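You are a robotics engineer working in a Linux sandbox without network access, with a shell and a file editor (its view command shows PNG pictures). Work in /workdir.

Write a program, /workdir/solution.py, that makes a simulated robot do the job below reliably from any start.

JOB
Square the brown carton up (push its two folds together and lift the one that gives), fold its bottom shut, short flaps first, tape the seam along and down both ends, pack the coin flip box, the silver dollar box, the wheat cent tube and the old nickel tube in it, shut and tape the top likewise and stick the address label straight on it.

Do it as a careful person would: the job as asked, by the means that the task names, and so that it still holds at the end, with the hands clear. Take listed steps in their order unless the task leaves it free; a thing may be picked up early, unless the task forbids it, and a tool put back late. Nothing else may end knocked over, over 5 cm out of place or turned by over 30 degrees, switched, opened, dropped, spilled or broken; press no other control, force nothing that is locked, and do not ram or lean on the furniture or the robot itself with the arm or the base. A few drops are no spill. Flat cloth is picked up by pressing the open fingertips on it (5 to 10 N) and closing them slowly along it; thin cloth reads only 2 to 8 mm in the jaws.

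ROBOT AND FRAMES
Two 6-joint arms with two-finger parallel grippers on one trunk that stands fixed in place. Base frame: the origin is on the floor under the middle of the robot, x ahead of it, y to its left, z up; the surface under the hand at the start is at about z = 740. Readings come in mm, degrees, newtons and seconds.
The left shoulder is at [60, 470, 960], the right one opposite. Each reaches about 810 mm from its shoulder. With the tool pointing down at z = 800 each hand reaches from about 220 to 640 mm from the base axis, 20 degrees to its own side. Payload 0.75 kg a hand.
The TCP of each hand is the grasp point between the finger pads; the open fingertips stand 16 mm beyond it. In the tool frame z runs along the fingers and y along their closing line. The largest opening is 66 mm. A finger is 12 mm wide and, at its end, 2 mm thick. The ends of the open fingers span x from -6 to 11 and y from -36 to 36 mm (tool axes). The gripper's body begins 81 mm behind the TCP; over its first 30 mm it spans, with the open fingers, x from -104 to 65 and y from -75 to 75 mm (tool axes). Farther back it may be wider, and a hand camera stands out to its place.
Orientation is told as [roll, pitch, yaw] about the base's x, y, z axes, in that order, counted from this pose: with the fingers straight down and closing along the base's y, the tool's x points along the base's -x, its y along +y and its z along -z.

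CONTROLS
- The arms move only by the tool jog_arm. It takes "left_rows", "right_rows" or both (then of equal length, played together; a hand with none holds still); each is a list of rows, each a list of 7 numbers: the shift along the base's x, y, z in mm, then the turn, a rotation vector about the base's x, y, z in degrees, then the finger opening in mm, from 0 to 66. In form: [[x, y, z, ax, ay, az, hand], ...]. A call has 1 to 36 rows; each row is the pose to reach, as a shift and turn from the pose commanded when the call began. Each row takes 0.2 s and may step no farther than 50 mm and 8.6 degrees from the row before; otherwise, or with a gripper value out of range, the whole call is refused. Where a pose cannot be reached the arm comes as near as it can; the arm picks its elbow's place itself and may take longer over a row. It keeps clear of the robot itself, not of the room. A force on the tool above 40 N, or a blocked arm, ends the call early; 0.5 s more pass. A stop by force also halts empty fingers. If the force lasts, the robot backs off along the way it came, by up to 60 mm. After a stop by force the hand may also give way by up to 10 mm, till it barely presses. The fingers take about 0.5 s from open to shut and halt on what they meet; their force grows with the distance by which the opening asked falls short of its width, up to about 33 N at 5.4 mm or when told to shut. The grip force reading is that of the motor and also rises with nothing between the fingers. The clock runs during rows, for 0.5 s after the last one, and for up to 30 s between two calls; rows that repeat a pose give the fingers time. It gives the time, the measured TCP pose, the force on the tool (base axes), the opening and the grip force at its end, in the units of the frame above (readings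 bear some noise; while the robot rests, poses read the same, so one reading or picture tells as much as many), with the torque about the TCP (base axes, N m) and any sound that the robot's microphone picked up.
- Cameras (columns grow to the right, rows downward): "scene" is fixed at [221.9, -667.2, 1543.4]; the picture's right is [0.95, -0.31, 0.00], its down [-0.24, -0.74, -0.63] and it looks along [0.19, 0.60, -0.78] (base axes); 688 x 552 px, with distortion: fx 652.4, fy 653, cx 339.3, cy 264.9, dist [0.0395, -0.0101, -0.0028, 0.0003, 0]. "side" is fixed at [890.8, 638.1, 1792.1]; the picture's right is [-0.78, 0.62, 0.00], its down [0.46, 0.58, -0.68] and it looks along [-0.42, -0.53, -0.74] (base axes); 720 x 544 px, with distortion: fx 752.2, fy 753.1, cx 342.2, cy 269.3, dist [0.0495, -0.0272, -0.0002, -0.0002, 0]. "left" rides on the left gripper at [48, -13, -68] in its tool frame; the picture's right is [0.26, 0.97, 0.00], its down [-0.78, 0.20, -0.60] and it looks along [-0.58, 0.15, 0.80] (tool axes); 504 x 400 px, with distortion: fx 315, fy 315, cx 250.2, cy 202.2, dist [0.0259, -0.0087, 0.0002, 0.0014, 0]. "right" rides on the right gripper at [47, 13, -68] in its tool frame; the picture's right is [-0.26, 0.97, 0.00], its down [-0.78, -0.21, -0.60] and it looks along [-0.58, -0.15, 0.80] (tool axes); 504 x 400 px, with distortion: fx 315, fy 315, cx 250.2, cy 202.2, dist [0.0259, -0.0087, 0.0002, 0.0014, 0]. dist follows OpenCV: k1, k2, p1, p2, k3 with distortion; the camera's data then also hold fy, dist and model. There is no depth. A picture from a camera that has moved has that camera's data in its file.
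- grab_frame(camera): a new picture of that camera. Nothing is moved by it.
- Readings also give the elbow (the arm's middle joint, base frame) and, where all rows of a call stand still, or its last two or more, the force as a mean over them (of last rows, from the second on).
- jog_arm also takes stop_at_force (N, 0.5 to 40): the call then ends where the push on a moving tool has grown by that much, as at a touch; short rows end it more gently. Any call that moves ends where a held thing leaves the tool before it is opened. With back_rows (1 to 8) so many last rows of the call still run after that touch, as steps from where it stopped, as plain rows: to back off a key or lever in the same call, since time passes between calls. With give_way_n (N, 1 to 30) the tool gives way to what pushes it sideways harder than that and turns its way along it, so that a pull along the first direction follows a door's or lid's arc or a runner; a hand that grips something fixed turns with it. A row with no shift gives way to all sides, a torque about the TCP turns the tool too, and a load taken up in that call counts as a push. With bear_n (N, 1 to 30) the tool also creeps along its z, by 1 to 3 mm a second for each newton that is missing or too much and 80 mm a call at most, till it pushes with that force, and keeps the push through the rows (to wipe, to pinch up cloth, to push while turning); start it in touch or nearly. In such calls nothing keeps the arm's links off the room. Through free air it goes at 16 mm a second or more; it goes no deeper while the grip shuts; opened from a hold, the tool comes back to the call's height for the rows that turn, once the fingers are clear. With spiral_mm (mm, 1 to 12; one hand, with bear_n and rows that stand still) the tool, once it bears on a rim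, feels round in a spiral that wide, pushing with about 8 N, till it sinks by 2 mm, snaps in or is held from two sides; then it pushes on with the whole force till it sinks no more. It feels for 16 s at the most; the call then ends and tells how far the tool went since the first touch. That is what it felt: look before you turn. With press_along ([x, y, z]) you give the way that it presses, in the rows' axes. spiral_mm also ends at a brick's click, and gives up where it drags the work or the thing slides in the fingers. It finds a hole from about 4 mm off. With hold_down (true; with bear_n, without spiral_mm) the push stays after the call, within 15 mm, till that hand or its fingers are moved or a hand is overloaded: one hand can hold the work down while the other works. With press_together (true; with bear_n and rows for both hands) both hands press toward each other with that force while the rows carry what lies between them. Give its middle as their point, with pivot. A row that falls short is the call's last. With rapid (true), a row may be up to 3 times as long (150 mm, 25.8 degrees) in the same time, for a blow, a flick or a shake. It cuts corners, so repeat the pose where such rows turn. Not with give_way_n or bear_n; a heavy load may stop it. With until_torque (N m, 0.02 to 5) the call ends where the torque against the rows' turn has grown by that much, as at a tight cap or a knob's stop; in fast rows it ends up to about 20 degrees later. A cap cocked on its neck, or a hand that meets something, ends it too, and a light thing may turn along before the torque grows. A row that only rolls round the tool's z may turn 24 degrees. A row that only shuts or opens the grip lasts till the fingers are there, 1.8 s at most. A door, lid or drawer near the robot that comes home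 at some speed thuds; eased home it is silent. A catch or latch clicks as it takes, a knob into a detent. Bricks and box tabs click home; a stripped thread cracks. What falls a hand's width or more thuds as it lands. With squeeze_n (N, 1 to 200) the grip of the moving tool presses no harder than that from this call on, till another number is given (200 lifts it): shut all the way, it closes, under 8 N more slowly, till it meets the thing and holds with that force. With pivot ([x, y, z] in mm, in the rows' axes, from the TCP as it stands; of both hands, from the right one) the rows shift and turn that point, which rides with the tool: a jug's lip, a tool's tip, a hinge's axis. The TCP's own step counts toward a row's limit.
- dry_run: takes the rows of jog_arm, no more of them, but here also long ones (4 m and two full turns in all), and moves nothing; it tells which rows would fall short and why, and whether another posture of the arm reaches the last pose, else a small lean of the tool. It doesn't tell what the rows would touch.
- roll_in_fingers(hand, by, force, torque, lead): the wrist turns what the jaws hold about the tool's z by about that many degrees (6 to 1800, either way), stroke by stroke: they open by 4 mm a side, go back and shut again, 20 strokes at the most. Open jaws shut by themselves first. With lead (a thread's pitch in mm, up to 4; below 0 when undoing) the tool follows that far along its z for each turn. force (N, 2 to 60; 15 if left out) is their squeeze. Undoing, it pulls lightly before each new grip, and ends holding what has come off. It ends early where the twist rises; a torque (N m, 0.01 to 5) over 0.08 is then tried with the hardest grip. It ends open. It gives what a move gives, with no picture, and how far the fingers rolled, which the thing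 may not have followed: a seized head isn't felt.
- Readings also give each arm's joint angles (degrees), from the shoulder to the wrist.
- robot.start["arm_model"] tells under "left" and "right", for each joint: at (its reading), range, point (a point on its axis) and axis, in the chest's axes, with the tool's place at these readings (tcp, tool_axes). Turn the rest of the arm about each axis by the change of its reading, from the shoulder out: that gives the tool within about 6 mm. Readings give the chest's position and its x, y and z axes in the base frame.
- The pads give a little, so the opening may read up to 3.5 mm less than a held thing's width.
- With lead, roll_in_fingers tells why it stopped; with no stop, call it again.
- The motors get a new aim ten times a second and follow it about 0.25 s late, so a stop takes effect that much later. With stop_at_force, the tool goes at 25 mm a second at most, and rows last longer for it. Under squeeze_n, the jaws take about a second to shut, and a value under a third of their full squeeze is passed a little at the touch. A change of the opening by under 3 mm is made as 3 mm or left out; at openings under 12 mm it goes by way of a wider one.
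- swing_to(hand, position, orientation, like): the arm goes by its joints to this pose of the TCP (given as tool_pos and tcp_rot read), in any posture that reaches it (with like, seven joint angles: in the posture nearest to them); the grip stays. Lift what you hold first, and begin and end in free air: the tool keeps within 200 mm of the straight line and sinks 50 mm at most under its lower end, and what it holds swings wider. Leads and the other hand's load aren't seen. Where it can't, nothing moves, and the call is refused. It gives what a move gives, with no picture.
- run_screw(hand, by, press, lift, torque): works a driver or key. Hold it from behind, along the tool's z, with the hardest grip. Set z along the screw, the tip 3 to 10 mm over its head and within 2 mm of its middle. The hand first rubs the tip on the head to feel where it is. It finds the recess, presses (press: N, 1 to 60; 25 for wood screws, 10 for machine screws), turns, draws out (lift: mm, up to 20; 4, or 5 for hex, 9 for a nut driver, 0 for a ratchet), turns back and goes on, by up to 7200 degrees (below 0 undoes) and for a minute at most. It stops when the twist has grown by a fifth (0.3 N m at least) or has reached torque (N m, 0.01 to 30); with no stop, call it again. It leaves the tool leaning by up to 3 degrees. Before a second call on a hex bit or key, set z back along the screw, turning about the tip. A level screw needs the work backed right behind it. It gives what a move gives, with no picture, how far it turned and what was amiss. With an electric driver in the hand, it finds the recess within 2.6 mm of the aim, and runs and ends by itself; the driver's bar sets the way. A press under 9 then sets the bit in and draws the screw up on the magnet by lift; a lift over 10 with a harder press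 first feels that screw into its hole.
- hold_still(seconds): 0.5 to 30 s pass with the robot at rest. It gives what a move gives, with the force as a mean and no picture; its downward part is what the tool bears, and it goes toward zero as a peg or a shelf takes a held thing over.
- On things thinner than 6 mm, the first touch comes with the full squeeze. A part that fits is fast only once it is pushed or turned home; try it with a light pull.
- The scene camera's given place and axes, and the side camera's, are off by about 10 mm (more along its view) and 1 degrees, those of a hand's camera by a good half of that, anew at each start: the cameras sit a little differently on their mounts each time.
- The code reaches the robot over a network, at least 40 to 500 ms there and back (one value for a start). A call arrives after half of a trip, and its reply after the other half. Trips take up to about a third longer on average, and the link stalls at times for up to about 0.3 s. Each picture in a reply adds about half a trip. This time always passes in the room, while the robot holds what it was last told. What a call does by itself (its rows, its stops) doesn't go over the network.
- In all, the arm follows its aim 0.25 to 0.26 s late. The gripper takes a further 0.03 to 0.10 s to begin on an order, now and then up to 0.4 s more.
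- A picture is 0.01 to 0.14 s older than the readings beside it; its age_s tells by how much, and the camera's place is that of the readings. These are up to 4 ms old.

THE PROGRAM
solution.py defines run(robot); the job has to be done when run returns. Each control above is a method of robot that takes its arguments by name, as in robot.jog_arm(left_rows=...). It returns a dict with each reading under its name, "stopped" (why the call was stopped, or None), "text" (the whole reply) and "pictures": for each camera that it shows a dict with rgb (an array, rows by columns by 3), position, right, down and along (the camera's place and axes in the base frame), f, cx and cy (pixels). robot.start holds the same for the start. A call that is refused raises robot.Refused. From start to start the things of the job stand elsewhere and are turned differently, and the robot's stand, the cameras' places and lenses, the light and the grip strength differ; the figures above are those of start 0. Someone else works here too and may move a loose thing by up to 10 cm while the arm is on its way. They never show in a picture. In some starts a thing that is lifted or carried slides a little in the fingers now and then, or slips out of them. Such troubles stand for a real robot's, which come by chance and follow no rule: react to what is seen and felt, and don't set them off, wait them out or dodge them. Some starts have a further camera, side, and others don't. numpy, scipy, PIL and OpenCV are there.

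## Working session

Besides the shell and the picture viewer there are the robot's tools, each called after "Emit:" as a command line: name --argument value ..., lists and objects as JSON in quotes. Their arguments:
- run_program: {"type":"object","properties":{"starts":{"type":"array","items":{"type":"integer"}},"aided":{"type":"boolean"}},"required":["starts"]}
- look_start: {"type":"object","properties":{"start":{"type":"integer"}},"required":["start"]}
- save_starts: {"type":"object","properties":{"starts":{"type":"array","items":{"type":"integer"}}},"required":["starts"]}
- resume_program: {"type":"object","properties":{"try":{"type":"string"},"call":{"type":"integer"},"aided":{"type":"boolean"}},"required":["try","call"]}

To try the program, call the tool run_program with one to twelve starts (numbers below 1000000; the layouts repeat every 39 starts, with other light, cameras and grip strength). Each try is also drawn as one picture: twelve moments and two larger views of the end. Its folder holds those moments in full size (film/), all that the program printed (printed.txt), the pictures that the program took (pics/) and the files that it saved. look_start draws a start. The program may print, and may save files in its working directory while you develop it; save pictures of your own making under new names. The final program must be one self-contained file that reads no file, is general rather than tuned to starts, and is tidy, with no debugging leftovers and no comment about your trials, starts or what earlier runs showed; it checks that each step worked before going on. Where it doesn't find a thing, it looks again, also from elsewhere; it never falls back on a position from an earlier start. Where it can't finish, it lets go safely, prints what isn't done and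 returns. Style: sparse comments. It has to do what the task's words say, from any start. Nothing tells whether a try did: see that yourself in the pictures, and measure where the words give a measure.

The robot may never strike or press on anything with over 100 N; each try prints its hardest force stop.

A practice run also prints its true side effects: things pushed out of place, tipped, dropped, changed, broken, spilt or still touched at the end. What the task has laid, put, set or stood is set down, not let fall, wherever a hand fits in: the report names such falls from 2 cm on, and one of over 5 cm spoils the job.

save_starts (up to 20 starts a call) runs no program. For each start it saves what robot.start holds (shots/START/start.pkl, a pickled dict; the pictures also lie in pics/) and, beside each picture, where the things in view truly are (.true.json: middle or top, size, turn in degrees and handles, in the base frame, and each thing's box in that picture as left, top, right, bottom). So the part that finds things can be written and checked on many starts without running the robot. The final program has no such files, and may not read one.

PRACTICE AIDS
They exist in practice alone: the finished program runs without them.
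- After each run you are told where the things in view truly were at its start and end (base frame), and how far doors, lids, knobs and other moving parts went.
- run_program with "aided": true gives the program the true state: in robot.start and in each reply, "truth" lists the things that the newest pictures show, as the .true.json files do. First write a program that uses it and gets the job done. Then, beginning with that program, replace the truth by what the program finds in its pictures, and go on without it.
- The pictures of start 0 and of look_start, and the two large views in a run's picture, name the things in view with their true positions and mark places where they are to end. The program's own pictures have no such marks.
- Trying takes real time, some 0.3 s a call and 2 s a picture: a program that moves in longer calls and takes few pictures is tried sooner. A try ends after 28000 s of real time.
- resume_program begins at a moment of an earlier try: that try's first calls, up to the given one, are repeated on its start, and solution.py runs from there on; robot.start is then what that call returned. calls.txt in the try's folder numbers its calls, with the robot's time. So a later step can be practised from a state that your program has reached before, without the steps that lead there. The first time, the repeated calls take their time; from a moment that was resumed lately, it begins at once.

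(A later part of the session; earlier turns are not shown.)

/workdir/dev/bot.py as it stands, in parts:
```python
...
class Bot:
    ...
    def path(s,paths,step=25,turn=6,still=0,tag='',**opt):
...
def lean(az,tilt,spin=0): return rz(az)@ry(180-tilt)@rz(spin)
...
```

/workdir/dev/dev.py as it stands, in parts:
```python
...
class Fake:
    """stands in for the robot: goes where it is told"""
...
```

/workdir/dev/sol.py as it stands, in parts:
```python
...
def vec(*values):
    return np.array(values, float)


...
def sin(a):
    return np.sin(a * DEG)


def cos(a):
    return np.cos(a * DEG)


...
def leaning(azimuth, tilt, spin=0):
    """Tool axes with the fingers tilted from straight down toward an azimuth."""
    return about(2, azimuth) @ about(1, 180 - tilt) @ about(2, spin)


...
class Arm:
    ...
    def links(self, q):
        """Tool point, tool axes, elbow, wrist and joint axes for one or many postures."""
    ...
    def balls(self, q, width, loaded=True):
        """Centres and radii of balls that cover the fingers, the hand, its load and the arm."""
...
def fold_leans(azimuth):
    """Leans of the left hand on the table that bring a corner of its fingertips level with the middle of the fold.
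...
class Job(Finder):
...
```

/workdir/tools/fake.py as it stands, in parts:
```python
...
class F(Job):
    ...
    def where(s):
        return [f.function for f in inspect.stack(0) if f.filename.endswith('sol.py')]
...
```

```bash
cd /workdir && python3 - <<'E'
import sys; sys.path.insert(0,'/workdir/dev')
import os; os.chdir('/tmp')
from dev import *
s=Job(Fake(0)); arm=s.left; q=arm.goal
c,r=arm.balls(q,0); p,R=arm.links(q)[:2]; loc=(c-p)@R; loc=loc[4:-10]; r=r[4:-10]
def clear(lean):
    out=[]
    tip=vec(1+6*np.sign(leaning(*lean)[2,0]),0,16)
    for lift,angle,tilt in ((0,55,18),(13,62,27),(18,72,35),(20,80,42),(20,88,48),(35,90,51),(43,92,53),(10,84,42),(2,80,38)):
        W=(loc-tip)@leaning(lean[0],max(tilt,lean[1]),lean[2]).T
        al=W@vec(cos(angle),0,sin(angle)); o=W@vec(-sin(angle),0,cos(angle))
        g=np.where(al>150,np.hypot(al-150,np.maximum(o,0)),o)-r
        out.append(g[6:].min())
    return np.round(out)
for l in fold_leans(0)+[(15,18,13),(30,18,-40),(45,24,64),(15,24,-64),(0,18,0)]: print(tuple(map(int,l)),clear(l))
E
```

```text
(0, 18, -42) [43. 46. 43. 41. 37. 39. 39. 32. 32.]
(0, 18, -222) [44. 47. 44. 42. 38. 40. 40. 35. 35.]
(15, 18, 42) [34. 37. 31. 27. 22. 24. 24. 17. 18.]
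(15, 18, -138) [40. 43. 38. 36. 32. 34. 33. 29. 29.]
(15, 24, 63) [51. 45. 39. 35. 30. 32. 32. 27. 27.]
(15, 24, -117) [52. 45. 41. 39. 35. 36. 36. 31. 32.]
(30, 18, 42) [26. 26. 16. 11.  4.  5.  4.  1.  3.]
(30, 18, -138) [37. 37. 31. 27. 22. 23. 22. 20. 21.]
(30, 24, 63) [39. 28. 18. 13.  6.  7.  7.  4.  5.]
(30, 24, -117) [44. 36. 30. 25. 20. 21. 21. 19. 20.]
(30, 30, 75) [50. 36. 23. 17. 11. 12. 11.  9. 10.]
(30, 30, -105) [51. 41. 31. 27. 22. 23. 22. 20. 21.]
(30, 36, 78) [57. 45. 25. 19. 12. 14. 13. 10. 12.]
(30, 36, -102) [57. 47. 32. 27. 23. 23. 23. 21. 22.]
(45, 18, 15) [28. 25. 14.  5. -6. -6. -7. -6. -2.]
(45, 18, -165) [32. 26. 16. 10.  5.  5.  5.  5.  8.]
(45, 24, 42) [ 27.  13.  -0.  -9. -19. -19. -20. -19. -16.]
(45, 24, -138) [41. 32. 23. 16.  9.  9.  8.  9. 11.]
(45, 30, 75) [ 31.  15.  -1. -10. -19. -19. -20. -19. -15.]
(45, 30, -105) [40. 28. 16. 10.  3.  3.  3.  3.  6.]
(45, 36, 78) [ 35.  21.   0. -10. -18. -18. -19. -18. -15.]
(45, 36, -102) [43. 33. 17. 10.  3.  4.  3.  3.  6.]
(60, 18, 15) [ 15.   6.  -8. -17. -24. -25. -26. -22. -19.]
(60, 18, -165) [ 16.   6.  -7. -16. -23. -24. -25. -21. -18.]
(60, 24, 42) [ 18.   3. -16. -29. -42. -44. -46. -39. -34.]
(60, 24, -138) [29. 20.  8.  1. -5. -6. -8. -3. -0.]
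(60, 30, 54) [ 17.  -1. -22. -35. -47. -48. -51. -44. -39.]
(60, 30, -126) [ 35.  24.   8.  -1. -11. -11. -13.  -8.  -4.]
(60, 36, 60) [ 18.   1. -23. -37. -49. -50. -52. -46. -40.]
(60, 36, -120) [ 35.  25.   7.  -3. -13. -14. -15. -11.  -7.]
(15, 18, 13) [32. 36. 29. 26. 20. 22. 22. 16. 16.]
(30, 18, -40) [27. 27. 20. 15. 10. 11. 10.  7.  9.]
(45, 24, 64) [ 24.  11.  -2. -11. -21. -20. -22. -21. -17.]
(15, 24, -64) [42. 34. 29. 27. 22. 24. 24. 19. 19.]
(0, 18, 0) [34. 39. 34. 31. 26. 29. 29. 21. 21.]
```

```bash
cd /workdir; ls; wc -l src/*.py; grep -n "fold_leans" -r src | head; sed -n '/^def fold_leans/,/^def standing/p' src/d_ways.py
```

```text
dev
pics
runs
shots
solution.py
src
start0
tools
v
   453 src/a_base.py
   199 src/b_see.py
   262 src/c_fit.py
   304 src/d_ways.py
   212 src/e_plan.py
   300 src/f_job.py
   586 src/g_job.py
  2316 total
src/e_plan.py:149:        return cheapest(leans or fold_leans(pose[2]), parts, lambda lean: abs(lean[0] - pose[2] - 12) / 100 + lean[1] / 100)
src/e_plan.py:170:        leans, shifts = fold_leans(pose[2]), lattice(range(-165, 61, 15), range(-150, 181, 15), [0])
src/d_ways.py:55:def fold_leans(azimuth):
def fold_leans(azimuth):
    """Leans of the left hand on the table that bring a corner of its fingertips level with the middle of the fold.

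    Their flat ends stand across the fold, since they would jam in it lengthwise."""
    def misfit(lean):
        corners = lattice((-6, 6), (-2, 2), [0]) @ leaning(*lean).T
        return abs(corners[np.argmax(corners @ heading(azimuth)), 2] - corners[:, 2].min() - 3.6)

    leans = [min(((azimuth + turn, tilt, turn + back + askew) for askew in range(-48, 49, 3)), key=misfit)
             for turn in (0, 15, 30, 45, 60) for tilt in (18, 24, 30, 36) for back in (0, -180)]
    return [lean for lean in leans if misfit(lean) < 0.4]


def opening_ways(left_fold, crease, azimuth, lean):
    """Left and right ways that raise the right fold about the crease under it, and bend the carton past square."""
    a = heading(azimuth)

    def ray(angle):
        return a * cos(angle) + Z * sin(angle)

    def right(angle, push):
        return touch(crease + 150 * ray(angle), leaning(azimuth + 180, 20 - angle / 3.5), 0, push)

    def left(point, tilt, push):
        return touch(point, leaning(lean[0], max(tilt, lean[1]), lean[2]), 0, push)

    ways = [(left(left_fold, 0, 0.75 * force * a - 8 * Z), right(angle, -force * a))
            for angle, force in ((2, 10), (10, 22), (18, 22), (30, 12), (45, 4), (55, 3))]
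    for lift, angle, tilt in ((0, 55, 18), (6, 58, 22), (13, 62, 27), (18, 72, 35), (20, 80, 42), (20, 88, 48),
                              (35, 88, 51), (54, 88, 53), (35, 88, 50), (20, 86, 48), (10, 82, 42), (2, 78, 38)):
        fold = left_fold + 220 * (a - ray(-lift))
        together = 2.5 * unit(crease + 150 * ray(angle) - fold)
        ways.append((left(fold, tilt, together + 0.4 * Z), right(angle, -together)))
    for by_left, by_right in ((3 * Z - 15 * a, 15 * Z + 10 * a), (90 * Z - 40 * a, 50 * Z + 30 * a)):
        ways.append((shifted(ways[17][0], by_left, push=NONE), shifted(ways[17][1], by_right, push=NONE)))
    return [list(run) for run in zip(*ways)]


def standing_ways(pose, box, twist):
```

```bash
cd /workdir; cat src/g_job.py | sed -n 1,330p
```

```text
# ---------------------------------------------------------------- the job

class Job(Finder):
    def __init__(self, robot):
        super().__init__(robot)
        self.place = self.gun_home = None
        self.taken = {}  # for each arm: what it holds, the way to put that back, and its weight
        self.twist = 0  # of the label in the fingers
        self.doubts = []

    def approach(self, arm, way):
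        """Goes through free air to a pose, and has its opening on arrival."""
        self.travel(arm, way)
        self.move(arm, way._replace(push=NONE))

    def lift(self, *arms, by=80):
        self.move_both({arm: [shifted(arm.way, by * Z, push=NONE)] for arm in arms})

    def back_off(self, *arms):
        """Takes the hands off whatever they touch, and brings the commands back in step with the arms."""
        for arm in arms or self.arms:
            if arm.idle:
                continue
            with suppress(Failed):
                if not len(arm.held):
                    self.grip(arm, max(arm.width, min(OPEN, arm.opening + 14)), squeeze_n=200)
            for away in (60 * Z - 30 * arm.way.R[:, 2], 50 * Z, -40 * arm.way.R[:, 2]):
                with suppress(Failed):
                    self.move(arm, shifted(arm.way, away, push=NONE))
                    break
            with suppress(Failed):
                self.swing(arm, arm.goal)
            arm.idle = not len(arm.held)
        for arm in arms or self.arms:
            with suppress(Failed):
                if arm.idle and not len(arm.held):
                    self.park(arm)
                    self.grip(arm, OPEN)
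                    arm.idle = True

    def attempt(self, step, *arguments, tries=3, arms=(), then=None):
        """Tries a step until it comes off; after a failure the arms back off, and then something else may be done."""
        for count in range(1, tries + 1):
            try:
                if count > 1 and then:
                    then()
                return step(*arguments)
            except Failed as trouble:
                say('  TROUBLE', step.__name__, trouble)
                if count == tries:
                    raise
                self.back_off(*arms)

    def hold(self, arm, name, way, balls, weight):
        arm.held, arm.grasped = balls, arm.opening
        self.taken[arm] = name, way, weight
        self.things.pop(name, None)

    def set_down(self, arm, pose=None, way=None):
        """Sets what a hand holds down with a pose, or where it was taken from."""
        name, back, weight = self.taken[arm]
        if name == 'gun':
            return self.lay_gun()
        way = way or back
        self.travel(arm, shifted(way, 90 * Z))
        self.move(arm, shifted(way, 22 * Z, width=0, push=weight), rest=0)
        self.move(arm, shifted(way, Z, width=0), step=8, rest=2)
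        arm.held = NOTHING
        if name in self.places:
            self.put(name, self.places[name] if pose is None else pose)
        self.grip(arm, way.width)
        self.lift(arm, by=95)

    def let_go(self):
        self.back_off()
        for arm in self.arms:
            with suppress(Failed):
                if len(arm.held):
                    self.set_down(arm)
                self.park(arm)

    def pinch(self, arm, ways, least=1.2, most=6):
        self.approach(arm, ways[0])
        if ways[1:-1]:
            self.move(arm, *ways[1:-1])
        self.settle(arm)
        self.move(arm, ways[-1], step=15)
        if not least < self.grip(arm, 0) < most:
            self.move(arm, *ways[::-1])
            raise Failed('the flap is not between the fingers')

    # ------------------------------------------------------------ squaring

    def slide_sheet(self):
        """Draws the flat carton under the right fingertips to where both hands reach its folds."""
        for _ in range(4):
            pose = self.places['carton']
            shift = level(self.squaring_place(pose, self.place)[0] - pose)
            if not shift.any():
                return
            point = level(pose, TABLE + 12) + 50 * heading(pose[2])
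            ways = dragging_ways(point, shift, azimuth_of(point - self.right.shoulder), 8)
            self.approach(self.right, ways[0])
            if self.sleeve[3]:
                self.move(self.right, *ways[1:], step=12)
                self.sleeve[:2] += shift[:2]
                self.see_carton()
                continue
            if self.still_there('carton', self.right):
                self.move(self.right, *ways[1:], step=12)
                self.locate('carton')
            self.note_flat()

    def beside_folds(self, lean, up, press=0):
        pose = self.places['carton']
        return {arm: [touch(level(pose, TABLE + up) + out * heading(pose[2]), R, 0, -press * Z)]
                for arm, out, R in ((self.left, -195, leaning(*lean)), (self.right, 199, leaning(pose[2] + 180, 20)))}

    def buckle(self, lean, up):
        """Pushes the folds together, the right fingertip so far up; tells where the crease is that the right fold rose about."""
        left, right, pose = self.left, self.right, self.places['carton']
        a = heading(pose[2])
        self.move_both(self.beside_folds(lean, 4), step=8)
        self.move_both(self.beside_folds(lean, 3, 6), rest=2)
        z0 = right.tip[2]
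        fold = level(pose, right.tip[2] + up) + 185 * a
        self.move(right, *[touch(fold + out * a + over * Z, right.way.R, 0, -push * a)
                           for out, over, push in ((12, 2, 0), (4, 0, 0), (-12, 0, 2))], step=5)
        say('  buckle', np.round(vec(*lean) - (pose[2], 0, 0)), up, 'real %.1f' % (right.tip[2] - z0), end=' ')
        crease = right.tip - 150 * a - 5 * Z
        runs = opening_ways(left.way.p + left.way.R @ TIP, crease, pose[2], lean)
        self.move_both({arm: run[:6] for arm, run in zip(self.arms, runs)}, step=10)
        say('  opened', right.tip - crease, left.tip - (left.way.p + left.way.R @ TIP))
        if norm(right.pose[0] - right.way.p) < 20:
            return crease
        self.move_both({left: [runs[0][0]._replace(push=-8 * Z)], right: [shifted(runs[1][0], 3 * Z, push=-2 * a)]}, step=12)

    def open_sheet(self):
        """Pushes the two folds together until the right one rises, and lifts that one on."""
        if self.sleeve[3] < 25:
            self.slide_sheet()
        lean = self.squaring(self.places['carton'])[0]
        for arm, ways in self.beside_folds(lean, 90).items():
            self.approach(arm, ways[0])
        if not self.sleeve[3] and not self.still_there('carton', *self.arms):
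            raise Failed('the flat carton has been moved')
        self.move_both(self.beside_folds(lean, 20))
        for up in (4, 3, 5):
            crease = self.buckle(lean, up)
            if crease is not None:
                break
        else:
            raise Failed('neither fold gives')
        azimuth = self.places['carton'][2]
        runs = opening_ways(self.left.tip, crease, azimuth, lean)
        self.move_both({arm: run[6:14] for arm, run in zip(self.arms, runs)}, step=12, rest=5)
        self.move_both({arm: run[14:] for arm, run in zip(self.arms, runs)}, step=12)
        self.sleeve = np.r_[(crease - 110 * heading(azimuth))[:2], azimuth, 90]
        self.see_carton()

    def stand_up(self):
        right, box = self.right, upright_flaps(self.place, UPSIDE_DOWN)
        self.park(self.left)
        reach, carry = standing_ways(self.sleeve, box, self.standing_up(self.sleeve, self.place)[0])
        self.pinch(right, reach)
        self.move(right, *carry[:-1], step=15, turn=4)
        self.move(right, carry[-1], step=8)
        self.grip(right, 40)
        self.lift(right)
        self.see_box(box)

    def square_up(self):
        def go_on():
            if not self.box and self.sleeve[3] < 70:
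                self.open_sheet()
                if self.sleeve[3] < 70:
                    raise Failed('the carton does not stay square')
            if not self.box:
                self.stand_up()

        self.place = self.work_place()[0]
        self.note_flat()
        self.attempt(go_on, tries=7, then=lambda: self.see_carton(stands=self.sleeve[3] >= 70))

    # ------------------------------------------------------------ closing

    def shift_box(self):
        """Carries the open carton by its near flap back to the work place."""
        box, goal = self.box, Box(np.r_[self.place, self.box.pose[3:]], self.box.height)
        start, end = (Way(b.near.hinge + 55 * b.near.out(box.near.angle), pointing(-b.near.out(box.near.angle), b.across), 40)
                      for b in (box, goal))
        self.pinch(self.right, [shifted(start, 70 * Z), start])
        self.move(self.right, shifted(start, 10 * Z, width=0, push=0.9 * Z), shifted(end, 10 * Z, width=0, push=0.9 * Z),
                  end._replace(width=0), step=10, turn=4)
        self.grip(self.right, 40)
        self.lift(self.right)
        self.see_box(goal)

    def drag_box(self):
        """Draws the taped carton back to the work place under the right fingertips, if it stands far from it."""
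        for _ in range(3):
            shift = level(self.place - self.box.pose[:3])
            if norm(shift) < 30:
                return
            point = self.box.at(0, 0, 2) - 25 * unit(shift)
            ways = dragging_ways(point, shift, azimuth_of(point - self.right.shoulder), 14)
            self.approach(self.right, ways[0])
            self.move(self.right, *ways[1:], step=12)
            self.see_box(Box(self.box.pose + np.r_[shift, [0] * 5], self.box.height), taped=True)

    def bent(self, flap, angle):
        """The carton as it should be with one flap at a new angle."""
        pose = self.box.pose.copy()
        pose[4 + ('left', 'right', 'near', 'far').index(flap)] = angle
        return Box(pose, self.box.height)

    def fold_short_flap(self, name):
        """A skewed carton would jam the flap, so the left hand first holds it while the right one sets it square."""
        left, right, box = self.left, self.right, self.box
        hold = [shifted(way, 10 * Z) for way in near_flap_ways(box)[0]] if name == 'right' and abs(box.shear - 90) > 7 else None
        if hold:
            self.pinch(left, hold)
        self.pinch(right, short_fold_ways(box, getattr(box, name))[0])
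        if hold:
            self.box = box = box.sheared(90)
            self.move(right, short_fold_ways(box, box.right)[0][1]._replace(width=0), step=6, turn=3)
            self.move(left, hold[1], hold[1], *hold[::-1])
        self.move(right, *short_fold_ways(box, getattr(box, name))[1], step=12)
        self.see_box(self.bent(name, 70))

    def crease_short_flap(self, name):
        straddle, squeeze, release = crease_ways(self.box, getattr(self.box, name))
        self.approach(self.right, straddle[0])
        self.move(self.right, *straddle[1:], step=15)
        with suppress(Failed):
            self.move(self.right, *squeeze, rest=20, squeeze_n=12)
        self.move(self.right, *release, step=15, squeeze_n=200)
        self.see_box(self.bent(name, 90))

    def out_of_place(self):
        off = self.box.pose[:3] - self.place
        planned = min(self.closing_eases(upright_flaps(self.place, self.box.height)))
        return norm(off * (1, 1, 2)) > 10 and min(self.closing_eases(self.box)) < min(0.3, planned - 0.1)

    def shut_short_flaps(self):
        for _ in range(7):
            if self.out_of_place():
                self.shift_box()
            name = 'right' if self.box.right.angle < max(42, self.box.left.angle) else 'left'
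            angle = getattr(self.box, name).angle
            if angle > 74:
                return
            (self.fold_short_flap if angle < 42 else self.crease_short_flap)(name)
        if min(self.box.pose[4:6]) < 45:
            raise Failed('the short flaps do not stay down')

    def shut_long_flaps(self):
        """Ends with the left hand holding both long flaps down."""
        left, right, box = self.left, self.right, self.box
        pinch, bend, meet, release, press = near_flap_ways(box)
        self.park(right)
        self.pinch(left, pinch)
        self.move(left, *bend, rest=2)
        self.approach(right, meet[0])
        self.move(right, *meet[1:], rest=2)
        self.move(left, *release)
        self.move(right, *press, rest=2)
        pinch, bend = far_flap_ways(box)
        self.pinch(left, pinch)
        self.move(left, *bend, rest=2)
        self.lift(right, by=100)
        self.grip(right, OPEN)
        self.see_box(shut(box), [right])
        if min(self.box.pose[6:]) < 72:
            raise Failed('a long flap stands open')

    def hold_seam(self):
        hold = far_flap_ways(self.box)[1][-1]
        self.approach(self.left, shifted(hold, 70 * Z))
        self.move(self.left, shifted(hold, 10 * Z, push=NONE), hold, step=15, rest=2)

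    def look_again(self):
        self.see_box(self.box)

    # ------------------------------------------------------------ taping

    def take_gun(self):
        right = self.right
        self.approach(right, shifted(self.gun_ways(self.places['gun'])[0], 130 * Z))
        if not self.still_there('gun', right):
            self.gun_home = self.places['gun']
            raise Failed('the tape gun has been moved')
        if self.gun_home is None:
            self.gun_home = self.places['gun']
        way, lifting = self.gun_ways(self.places['gun'])
        self.move(right, shifted(way, 50 * Z), way, rest=2)
        self.settle(right)
        if abs(self.grip(right, 0, squeeze_n=11) - 22.5) > 4:
            self.move(right, way, shifted(way, 130 * Z), squeeze_n=200)
            raise Failed('the tape gun is not between the fingers')
        self.hold(right, 'gun', way, gun_balls(DIPPED), GUN_WEIGHT)
        self.move(right, *lifting[:-1], step=12, rest=2)
        self.grip(right, 0, squeeze_n=200)
        self.move(right, lifting[-1]._replace(push=GUN_WEIGHT), step=15, rest=0)
        self.travel(right, GUN_READY)

    def lay_gun(self):
        right, (way, lifting) = self.right, self.gun_ways(self.gun_home)
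        self.travel(right, GUN_READY)
        self.travel(right, lifting[-1])
        self.move(right, *lifting[-2::-1], step=15, rest=2)
        right.held = NOTHING
        self.put('gun', self.gun_home)
        self.move(right, way, way, way, shifted(way, 130 * Z), rest=2)

    def put_gun_back(self):
        """Lays the gun where it belongs, from the hand or from wherever it has fallen."""
        right, home = self.right, self.gun_home
        if 'gun' not in self.things and not len(right.held):
            self.places['gun'] = np.r_[right.pose[0][:2], home[2]]
            self.locate('gun')
        for _ in range(3):
            if len(right.held):
                self.lay_gun()
                self.still_there('gun', right)
            off = self.places['gun'] - home
            if norm(off[:2]) < 25 and abs(wrap(off[2])) < 18:
                return
            self.take_gun()
        self.lay_gun()
```

```bash
cd /workdir; cat src/g_job.py | sed -n 330,600p
```

```text
        self.lay_gun()

    def run_tape(self, grip, first_strip):
        """Tells whether the strip was heard to run unbroken from end to end."""
        left, right, box = self.left, self.right, self.box
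        start, first, second, cut, away = self.taping(box, grip)
        self.move(right, *start, rest=2)
        self.heard = ''
        self.move(right, *first, step=6, turn=3, rest=2)
        say('  heard', self.heard.count('rip'), self.heard.count('snap'))
        if first_strip and self.heard.count('rip') < 3:
            raise Failed('the tape does not take')
        self.move(left, *self.side_hold(box, left.way), step=12, rest=2)
        self.move(right, *second, step=6, turn=3, rest=2)
        say('  heard', self.heard.count('rip'), self.heard.count('snap'))
        unbroken = 'snap' not in self.heard
        self.move(right, *cut, step=6, turn=3, rest=2)
        say('  heard', self.heard.count('rip'), self.heard.count('snap'))
        self.move(right, *away, step=18)
        return unbroken

    def present_gun(self):
        """Fetches the gun to the right end of the seam, and tells how it sits in the hand."""
        if 'gun' not in self.things:
            self.put_gun_back()
        self.take_gun()
        self.approach(self.right, tape_ways(self.box, DIPPED)[0][0])
        found = self.see_gun()
        if found.match < 22 or not (-25 < found.pose[0] < 12 and abs(found.pose[1] - GUN_DIP) < 12):
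            raise Failed('the tape gun sits askew in the fingers')
        return gun_grip(found.pose)

    def tape(self, first_strip):
        """Lays a strip over the seam that the left hand holds, and tells whether it ran unbroken."""
        left, right = self.arms
        grip = self.attempt(self.present_gun, tries=6, arms=[right])
        try:
            unbroken = self.run_tape(grip, first_strip)
        except Failed as trouble:
            say('  TROUBLE', trouble)
            unbroken = False
            self.back_off(right)
        self.move(left, left.way._replace(push=NONE), shifted(left.way, 60 * Z + 20 * self.box.along, width=OPEN, push=NONE))
        left.idle = True
        self.attempt(self.put_gun_back, arms=[right])
        return unbroken

    def close(self):
        """Shuts the flaps and tapes them, over again where the tape has gaps."""
        self.attempt(self.shut_short_flaps, tries=4, then=self.look_again)
        held = False
        for _ in range(4):
            self.attempt(self.hold_seam if held else self.shut_long_flaps, tries=4, then=self.look_again)
            unbroken = self.tape(not held)
            shares = self.tape_shares() if held or self.heard.count('rip') >= 3 else (0, 0, 0)
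            if (unbroken or held) and min(shares) > 0.7 and shares[1] > 0.9:
                return
            held = shares[1] > 0.3
            if not held:
                self.look_again()
        if not held:
            raise Failed('the tape does not hold the flaps')
        self.doubts.append('the tape may have gaps')

    def flip(self):
        if self.quarters == 2:
            return
        if self.quarters == 0:
            self.drag_box()
        goal = upright_flaps(self.place, UPSIDE_DOWN)
        runs = {arm: here[:5] + there[5:] for arm, here, there
                in zip(self.arms, flip_ways(self.box, self.quarters), flip_ways(goal, self.quarters))}
        for arm, run in runs.items():
            self.approach(arm, run[0])
        self.move_both({arm: run[1:2] for arm, run in runs.items()})
        self.move_both({arm: run[2:] for arm, run in runs.items()}, step=9)
        self.move_both({arm: [arm.way._replace(width=OPEN)] for arm in self.arms}, rest=2)
        self.see_roll()
        if self.quarters != 2:
            raise Failed('the carton has not turned over')

    def turn_over(self):
        self.attempt(self.flip, tries=5, then=self.see_roll)

    # ------------------------------------------------------------ packing

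    def take_good(self, arm, name):
        choice = self.grasp(arm, name, self.places[name])[0]
        self.approach(arm, hovering(good_grasp(self.places[name], *choice)))
        if not self.still_there(name, arm):
            raise Failed(f'the {name} has been moved')
        pose = self.places[name]
        period = 90 if abs(pose[4] - pose[5]) < 3 else 180
        way = good_grasp(pose, choice[0] + wrap(pose[2] - choice[0], period), choice[1])
        self.move(arm, shifted(way, 60 * Z), way, step=15, rest=2)
        self.settle(arm)
        if abs(self.grip(arm, 0) - pose[5] + 1) > 3.5:
            self.move(arm, way, shifted(way, 60 * Z), hovering(way), rest=2)
            self.still_there(name, arm)
            raise Failed(f'the {name} is not between the fingers')
        middle = level(pose, pose[3] + pose[6] / 2)
        self.hold(arm, name, way, np.array([np.r_[(middle + s * heading(pose[2]) - way.p) @ way.R, pose[5] * 0.6]
                                            for s in (pose[4] - pose[5]) * vec(-.5, 0, .5)]), Z)
        self.move(arm, shifted(way, 90 * Z, width=0, push=Z))

    def hand_over(self, name):
        """The left hand sets a good down where the right one reaches it."""
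        left = self.left
        if not len(left.held):
            self.take_good(left, name)
        tilt = np.arccos(min(1, -self.taken[left][1].R[2, 2])) / DEG
        pose = self.handover_place(name, tilt)[0]
        self.set_down(left, pose, good_grasp(pose, *self.grasp(left, name, pose, [tilt])[0]))
        left.idle = True

    def over_carton(self, way):
        return shifted(way, (TABLE + 225 - way.p[2]) * Z)

    def lower_in(self, name, along, base):
        right, size = self.right, self.places[name][4:]
        way = packing_way(self.box, size, along, base)
        self.travel(right, self.over_carton(way), rest=1)
        self.check_box()
        self.move(right, self.over_carton(way), shifted(way, 30 * Z))
        self.move(right, way, step=10, rest=2)
        right.held = NOTHING
        self.grip(right, min(OPEN, size[1] + 9))
        self.move(right, self.over_carton(way)._replace(width=None, push=NONE), rest=2)

    def strayed(self, name):
        """Whether a good that has left the hand lies outside the carton."""
        if self.seen_inside(name):
            return False
        self.fallen.add(name)
        try:
            self.locate(name)
        except Failed:
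            self.doubts.append(f'the {name} is not to be seen in the carton')
            return False
        if self.gaps(level(self.places[name], TABLE + 20)[None], [n for n in self.things if n != 'carton']) > 0:
            return True
        del self.things[name]
        return False

    def pack_good(self, name, along, base):
        left, right = self.arms
        if name not in self.things and not len(left.held) and not len(right.held) and not self.strayed(name):
            return
        try:
            if not len(right.held):
                eases = [self.grasp(arm, name, self.places[name])[1] for arm in self.arms]
                if len(left.held) or eases[1] < np.clip(eases[0], 0.05, 0.5):
                    right.idle = True
                    self.hand_over(name)
                self.take_good(right, name)
            self.lower_in(name, along, base)
        except Slipped:
            self.places[name][:2] = (left if right.idle else right).pose[0][:2]
            raise
        if not self.seen_inside(name):
            raise Failed(f'the {name} is not seen in the carton')

    def make_ready(self):
        self.look_again()
        if self.out_of_place():
            for arm in self.arms:
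                if len(arm.held):
                    self.set_down(arm)
            self.shift_box()

    def pack(self):
        if self.out_of_place():
            self.attempt(self.shift_box, then=self.look_again)
        tubes, flip_box, dollar_box = list(GOODS)[:2], 'coin flip box', 'silver dollar box'
        for name, along in zip(tubes + [flip_box], (-48, 48, 0)):
            self.attempt(self.pack_good, name, along, 0, tries=7, then=self.make_ready)
        self.attempt(self.pack_good, dollar_box, 0, self.places[flip_box][6], tries=7, then=self.make_ready)
        self.grip(self.right, OPEN)
        self.see_box(self.box)

    # ------------------------------------------------------------ labelling

    def take_label(self):
        left, self.twist = self.left, self.peeling()
        self.approach(left, peeling_ways(self.places['feeder'], self.twist)[0][0])
        if not self.still_there('feeder', left):
            raise Failed('the label feeder has been moved')
        _, reach, pinch, peel = peeling_ways(self.places['feeder'], self.twist)
        self.move(left, *reach, step=12, rest=2)
        self.move(left, *pinch, rest=3)
        self.move(left, *peel, step=6, rest=3)
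        if self.label_on_feeder():
            raise Failed('the label has stayed on the feeder')
        self.hold(left, 'label', reach[-1], np.array([(0, -30, 55, 40)]), NONE)

    def dab(self, alongs, across):
        self.approach(self.right, shifted(dab_ways(self.box, alongs[0], across)[0], 50 * Z))
        for along in alongs:
            ways = dab_ways(self.box, along, across)
            self.move(self.right, *ways, step=15, rest=2)
            self.move(self.right, ways[0], rest=0)
        self.lift(self.right)

    def lay_label(self):
        """The left hand lays the label down, and lets go of it once the right one holds its far end."""
        if not len(self.left.held):
            return
        self.drag_box()
        left, right, box = self.left, self.right, self.box
        ways = labelling_ways(box, self.labelling(box, self.twist)[0], self.twist)
        self.park(right)
        self.travel(left, ways[0], rest=3)
        self.check_box(right, taped=True)
        self.move(left, *ways[1:5], step=5, rest=2)
        left.held = NOTHING
        dab = dab_ways(box, -38, LABEL_ACROSS)
        self.approach(right, shifted(dab[0], 80 * Z))
        self.move(right, *dab, step=12, rest=2)
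        self.move(left, ways[5], rest=2)
        self.move(left, *ways[6:], step=6)
        self.move(right, dab[0])

    def label(self):
        self.park(self.right)
        self.attempt(self.take_label, tries=4, arms=[self.left])
        self.attempt(self.lay_label, then=lambda: self.see_box(self.box, [self.right], taped=True))
        place = vec(0, LABEL_ACROSS, 0)
        for alongs in ((-15, 8, 28, 48), (-48, -24, 0, 24, 48)):
            self.park(self.left)
            self.attempt(self.dab, place[0] + vec(*alongs), place[1])
            self.move_both({arm: [arm.way._replace(width=OPEN)] for arm in self.arms})
            seen = self.see_label()
            if seen is not None and norm(seen[:2] - place[:2]) < 12:
                break
            place = place if seen is None else seen
        if seen is None or abs(seen[2]) > 8:
            raise Failed('the label does not lie flat and straight on the carton')

    def steps(self):
        return [('finding the things', self.survey), ('squaring the carton up', self.square_up),
                ('shutting and taping the bottom', self.close), ('turning the carton over', self.turn_over),
                ('packing the goods', self.pack), ('shutting and taping the top', self.close),
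                ('sticking the label on', self.label), ('clearing the hands', self.park)]


def run(robot):
    job = Job(robot)
    steps = job.steps()
    for i, (_, step) in enumerate(steps):
        try:
            step()
        except Failed as trouble:
            job.let_go()
            print(f'Stopped, as {trouble}. Not done:', ', '.join(words for words, _ in steps[i:]))
            break
    for doubt in job.doubts:
        print(f'Not confirmed: {doubt}')
```

```bash
cd /workdir; cat src/e_plan.py; cat /tmp/sq.py
```

```text
# ---------------------------------------------------------------- where to work

def strain(eases):
    """Cost of a choice, from how comfortable each of its parts is."""
    return sum((1 - ease) ** 2 + 3 * (ease < 0) for ease in eases)


def cheapest(choices, parts, bias=lambda choice: 0):
    """The choice of least strain and bias, and the ease of its tightest part."""
    best, least, tightest = None, np.inf, -1
    for choice in sorted(choices, key=bias):
        cost, eases = bias(choice), []
        if cost >= least:
            break
        for ease in parts(choice):
            eases.append(min(ease, 1))
            cost += strain(eases[-1:])
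            if cost >= least:
                break
        else:
            best, least, tightest = choice, cost, min(eases)
    return best, tightest


def upright_flaps(place, height):
    return Box(np.r_[place[:3], 90, 0, 0, 0, 0], height)


def shut(box):
    return Box(np.r_[box.pose[:4], 90, 90, 90, 90], box.height)


def sheet_outline(pose):
    return level(pose, TABLE + 4) + outline((-185, 185), (-123, 123), 0, 30)[:, 0] @ about(2, pose[2]).T


class Planner(Rig):
    """Knows where things are, and chooses where and how the arms can work among them."""

    def __init__(self, robot):
        super().__init__(robot)
        self.places = {}

    def put(self, name, pose):
        self.places[name] = pose
        foot, turn = level(pose, TABLE), about(2, pose[2])
        if name == 'leaflet':
            axes = turn @ about(1, 30)
            self.things[name] = [Block(foot + axes @ vec(70, 0, 140), axes, vec(70, 212, 170))]
        elif name in GOODS:
            self.things[name] = [block(level(pose, pose[3]), pose[2], pose[4:])]
        elif name in FOOTPRINTS:
            self.things[name] = [block(foot + turn @ vec(x, y, 0), pose[2], size) for x, y, size in FOOTPRINTS[name]]

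    def footing(self, points):
        """How far points lie behind the table's front edge."""
        edge = self.places['table edge']
        return (points - level(edge)) @ heading(edge[2])

    def closing_eases(self, box):
        left, right = self.arms
        around = box.at(0, 0, TABLE + 4 - box.height) + outline((-113, 113), (-78, 78), 0, 40)[:, 0] @ about(2, box.azimuth).T
        yield self.gaps(around, ('table', 'carton')).min() / 25
        yield min(self.footing(box.at(65, -75)) / 15, self.footing(box.at(110, -75)) / 50 + 1)
        pinch, bend, meet, _, press = near_flap_ways(box)
        yield self.ease(left, pinch + bend[-1:])
        pinch, bend = far_flap_ways(box)
        yield self.ease(left, pinch + bend[::5] + side_hold_ways(box, bend[-1], 70, 140)[::2])
        yield self.ease(right, meet[::2] + press[-1:])
        for flap in (box.left, box.right):
            pinch, bend = short_fold_ways(box, flap)
            yield self.ease(right, pinch + bend[4::6] + crease_ways(box, flap)[0][::3])
        yield self.taping_ease(box, DIPPED, 0)

    def taping_ease(self, box, grip, lean):
        runs = tape_ways(box, grip, lean)
        return self.ease(self.right, runs[0] + runs[1][2::3] + runs[2][:6] + runs[4], ('carton', 'gun'), held=gun_balls(grip))

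    def taping(self, box, grip):
        """Runs of the gun, which leans a little where the arm cannot hold it upright."""
        lean, ease = cheapest(range(-12, 13, 2), lambda c: [self.taping_ease(box, grip, c)], lambda c: abs(c) / 12)
        if ease < 0:
            raise Failed('the tape gun cannot be led along the seam')
        return tape_ways(box, grip, lean)

    def flipping_eases(self, box):
        yield self.gaps(np.array([box.at(end, -215, TABLE + 88 - box.height) for end in (-110, 110)]), ['carton']).min() / 20
        yield self.footing(box.at(30, -85)) / 15
        for arm, ways in zip(self.arms, flip_ways(box)):
            yield self.ease(arm, ways[::3])

    def side_hold(self, box, hold):
        choice = cheapest(lattice((60, 72, 84), (140, 144, 148, 152)), lambda c: [self.ease(self.left, side_hold_ways(box, hold, *c))],
                          lambda c: c[0] / 200 + c[1] / 20)[0]
        return side_hold_ways(box, hold, *choice)

    def gun_ways(self, pose):
        """The grasp on the gun, twisted a little where the wrist cannot roll far enough, and the ways up from it."""
        def ways(twist, back):
            return gun_grasp(pose, twist), gun_lifting_ways(gun_grasp(pose, twist), back)

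        def parts(choice):
            grasp, lifting = ways(*choice)
            yield self.ease(self.right, [grasp, lifting[1], lifting[-1]], ignore=['gun'])

        return ways(*cheapest(lattice(range(-12, 13, 2), (0, 30, 60, 90)), parts, lambda c: abs(c[0]) / 14 + c[1] / 200)[0])

    def peeling(self):
        """How the left hand is twisted for taking the label."""
        def parts(twist):
            yield self.ease(self.left, sum(peeling_ways(self.places['feeder'], twist), []), ignore=('feeder', 'carton'))

        return cheapest(range(-48, 49, 6), parts, lambda twist: abs(twist) / 50)[0]

    def labelling(self, box, twist):
        return cheapest((40, 35, 45, 30, 50), lambda dip: [self.ease(self.left, labelling_ways(box, dip, twist))],
                        lambda dip: abs(dip - 40) / 200)

    def work_place(self):
        """Where the carton is to stand: x, y and the azimuth of its left end."""
        def parts(place):
            high, low = upright_flaps(place, UPSIDE_DOWN), upright_flaps(place, UPRIGHT)
            yield from self.closing_eases(high)
            yield from self.flipping_eases(high)
            yield from self.closing_eases(low)
            yield self.labelling(low, twist)[1]
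            self.things['carton'] = [low.block]
            for name in GOODS:
                if norm(self.places[name][:2] - low.at(110)[:2]) < 200:
                    yield max(self.grasp(arm, name, self.places[name])[1] for arm in self.arms)

        kept, twist = self.things['carton'], self.peeling()
        best = cheapest(lattice(range(368, 490, 15), range(-231, -70, 15), range(112, 139, 5)), parts,
                        lambda place: norm((place - vec(428, -156, 122)) / vec(300, 300, 60)))
        self.things['carton'] = kept
        return best

    def squaring(self, pose, leans=None):
        """How the left hand leans for squaring the flat carton where it lies, and the ease of that."""
        a = heading(pose[2])
        fold = level(pose, TABLE + 3) - 193 * a

        def parts(lean):
            for arm, ways in zip(self.arms, opening_ways(fold, fold + 228 * a, pose[2], lean)):
                ways = [shifted(ways[0], (6 - 8 * arm.side) * a)] + ways[3:7:3] + ways[9:14] + ways[-3:]
                yield self.ease(arm, ways)
                yield self.ease(arm, ways, ignore=('carton', 'table'), fingers=True) + 0.25

        return cheapest(leans or fold_leans(pose[2]), parts, lambda lean: abs(lean[0] - pose[2] - 12) / 100 + lean[1] / 100)

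    def standing_up(self, pose, place):
        """How the right hand is turned for standing the carton up, and the ease of that."""
        def parts(twist):
            reach, carry = standing_ways(pose, upright_flaps(place, UPSIDE_DOWN), twist)
            yield self.ease(self.right, reach + carry)

        return cheapest(range(-30, 46, 15), parts, lambda twist: abs(twist) / 150)

    def squaring_place(self, pose, place):
        """Where to slide the flat carton so that both hands can square it and the right one can stand it up."""
        def parts(to):
            on_the_way = np.array([sheet_outline(pose + k * (to - pose)) for k in (0.25, 0.5, 0.75, 1)])
            free = self.gaps(on_the_way, ('table', 'carton')).min(1)
            yield min(free[-1] / 20, (free.min() - min(0, self.gaps(sheet_outline(pose), ('table', 'carton')).min()) + 3) / 10)
            a, t = heading(to[2]), heading(to[2] + 90)
            yield min(self.footing(level(to) + end * a - 25 * t) for end in (-195, 195)) / 25
            yield self.squaring(to, leans)[1]
            yield self.standing_up(np.r_[(level(to) - 75 * a)[:2], to[2], 88], place)[1]

        leans, shifts = fold_leans(pose[2]), lattice(range(-165, 61, 15), range(-150, 181, 15), [0])
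        return cheapest(pose + shifts, parts, lambda to: norm(to - pose) / 600 + 0.25 * (norm(to - pose) > 0))

    def grasp(self, arm, name, pose, tilts=None):
        """Azimuth and tilt for a grasp on a good, and its ease; the right hand leans as it must in the carton."""
        size, ignore = pose[4:], (name, 'table', 'board')
        tilts = tilts or ((0, 12, 24, 36) if arm is self.left else (25,))

        def parts(choice):
            way = good_grasp(pose, *choice)
            yield self.ease(arm, [way, shifted(way, 90 * Z), hovering(way)], ignore=[name])
            fingers = way.p + lattice([-4, 6], vec(-1, 1) * (way.width / 2 + 3), [14, -10]) @ way.R.T
            yield self.gaps(fingers, ignore).min() / 6

        turns = range(0, 360, 90 if abs(size[0] - size[1]) < 3 else 180)
        return cheapest([(pose[2] + turn, tilt) for turn in turns for tilt in tilts], parts,
                        lambda choice: choice[1] / 150)

    def handover_place(self, name, tilt):
        """Where the left hand can set a good down for the right one."""
        board, size = self.places['board'], self.places[name][4:]

        def pose_at(spot):
            inside = (abs((level(spot) - level(board)) @ about(2, board[2]))[:2] < (110, 85)).all()
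            return np.r_[spot, TABLE + 8 * inside, size]

        def parts(spot):
            pose = pose_at(spot)
            rim = level(pose, pose[3] + 5) + outline(size[0] * vec(-.5, .5), size[1] * vec(-.5, .5), 0, 20)[:, 0] @ about(2, pose[2]).T
            yield min(self.footing(rim).min() / 15, self.gaps(rim, ('table', 'board', name)).min() / 18)
            beyond = (abs((rim - level(board)) @ about(2, board[2]))[:, :2] - (110, 85)).max(1)
            yield 1 - beyond.max() / 10 if pose[3] > TABLE else beyond.min() / 12
            yield self.grasp(self.right, name, pose)[1]
            yield self.grasp(self.left, name, pose, [tilt])[1]

        spot, ease = cheapest(lattice(range(240, 520, 20), range(-80, 200, 20), range(20, 121, 20)), parts,
                              lambda spot: norm((spot - vec(320, 50, 66)) / vec(900, 900, 300)))
        return pose_at(spot), ease


FOOTPRINTS = {'gun': ((9, 0, (128, 24, 45)), (128, 24, (110, 110, 58)), (210, -15, (74, 62, 56))),
              'feeder': ((14, 0, (142, 120, 76)),), 'board': ((0, 0, (220, 170, 8)),),
              'carton': ((0, 0, (370, 246, 14)),)}
import sys; sys.path.insert(0,'/workdir/dev')
import os; os.chdir('/tmp')
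from dev import *
L=pickle.load(open('/workdir/dev/layouts.pkl','rb'))
cache=pickle.load(open('/tmp/places.pkl','rb')) if os.path.exists('/tmp/places.pkl') else {}
for n in map(int,sys.argv[1:]):
    s=Job(Fake(n))
    for k,v in L[n].items():
        if k=='carton': v=np.r_[(level(v)+75*heading(v[2]))[:2],v[2]]
        s.put('table edge' if k=='edge' else k,np.r_[v,GOODS[k][1]] if k in GOODS else v)
    t=time.time()
    place=cache[n] if n in cache else s.work_place()[0]; t1=time.time()
    p=s.places['carton']; to,e=s.squaring_place(p,place); lean,e2=s.squaring(to)
    print(n,*place,'shift',(to-p)[:2],'e %.2f'%e,'lean',(vec(*lean)-(p[2],0,0)).round(),'%.2f'%e2,'t %.0f %.0f'%(t1-t,time.time()-t1),flush=True)
```

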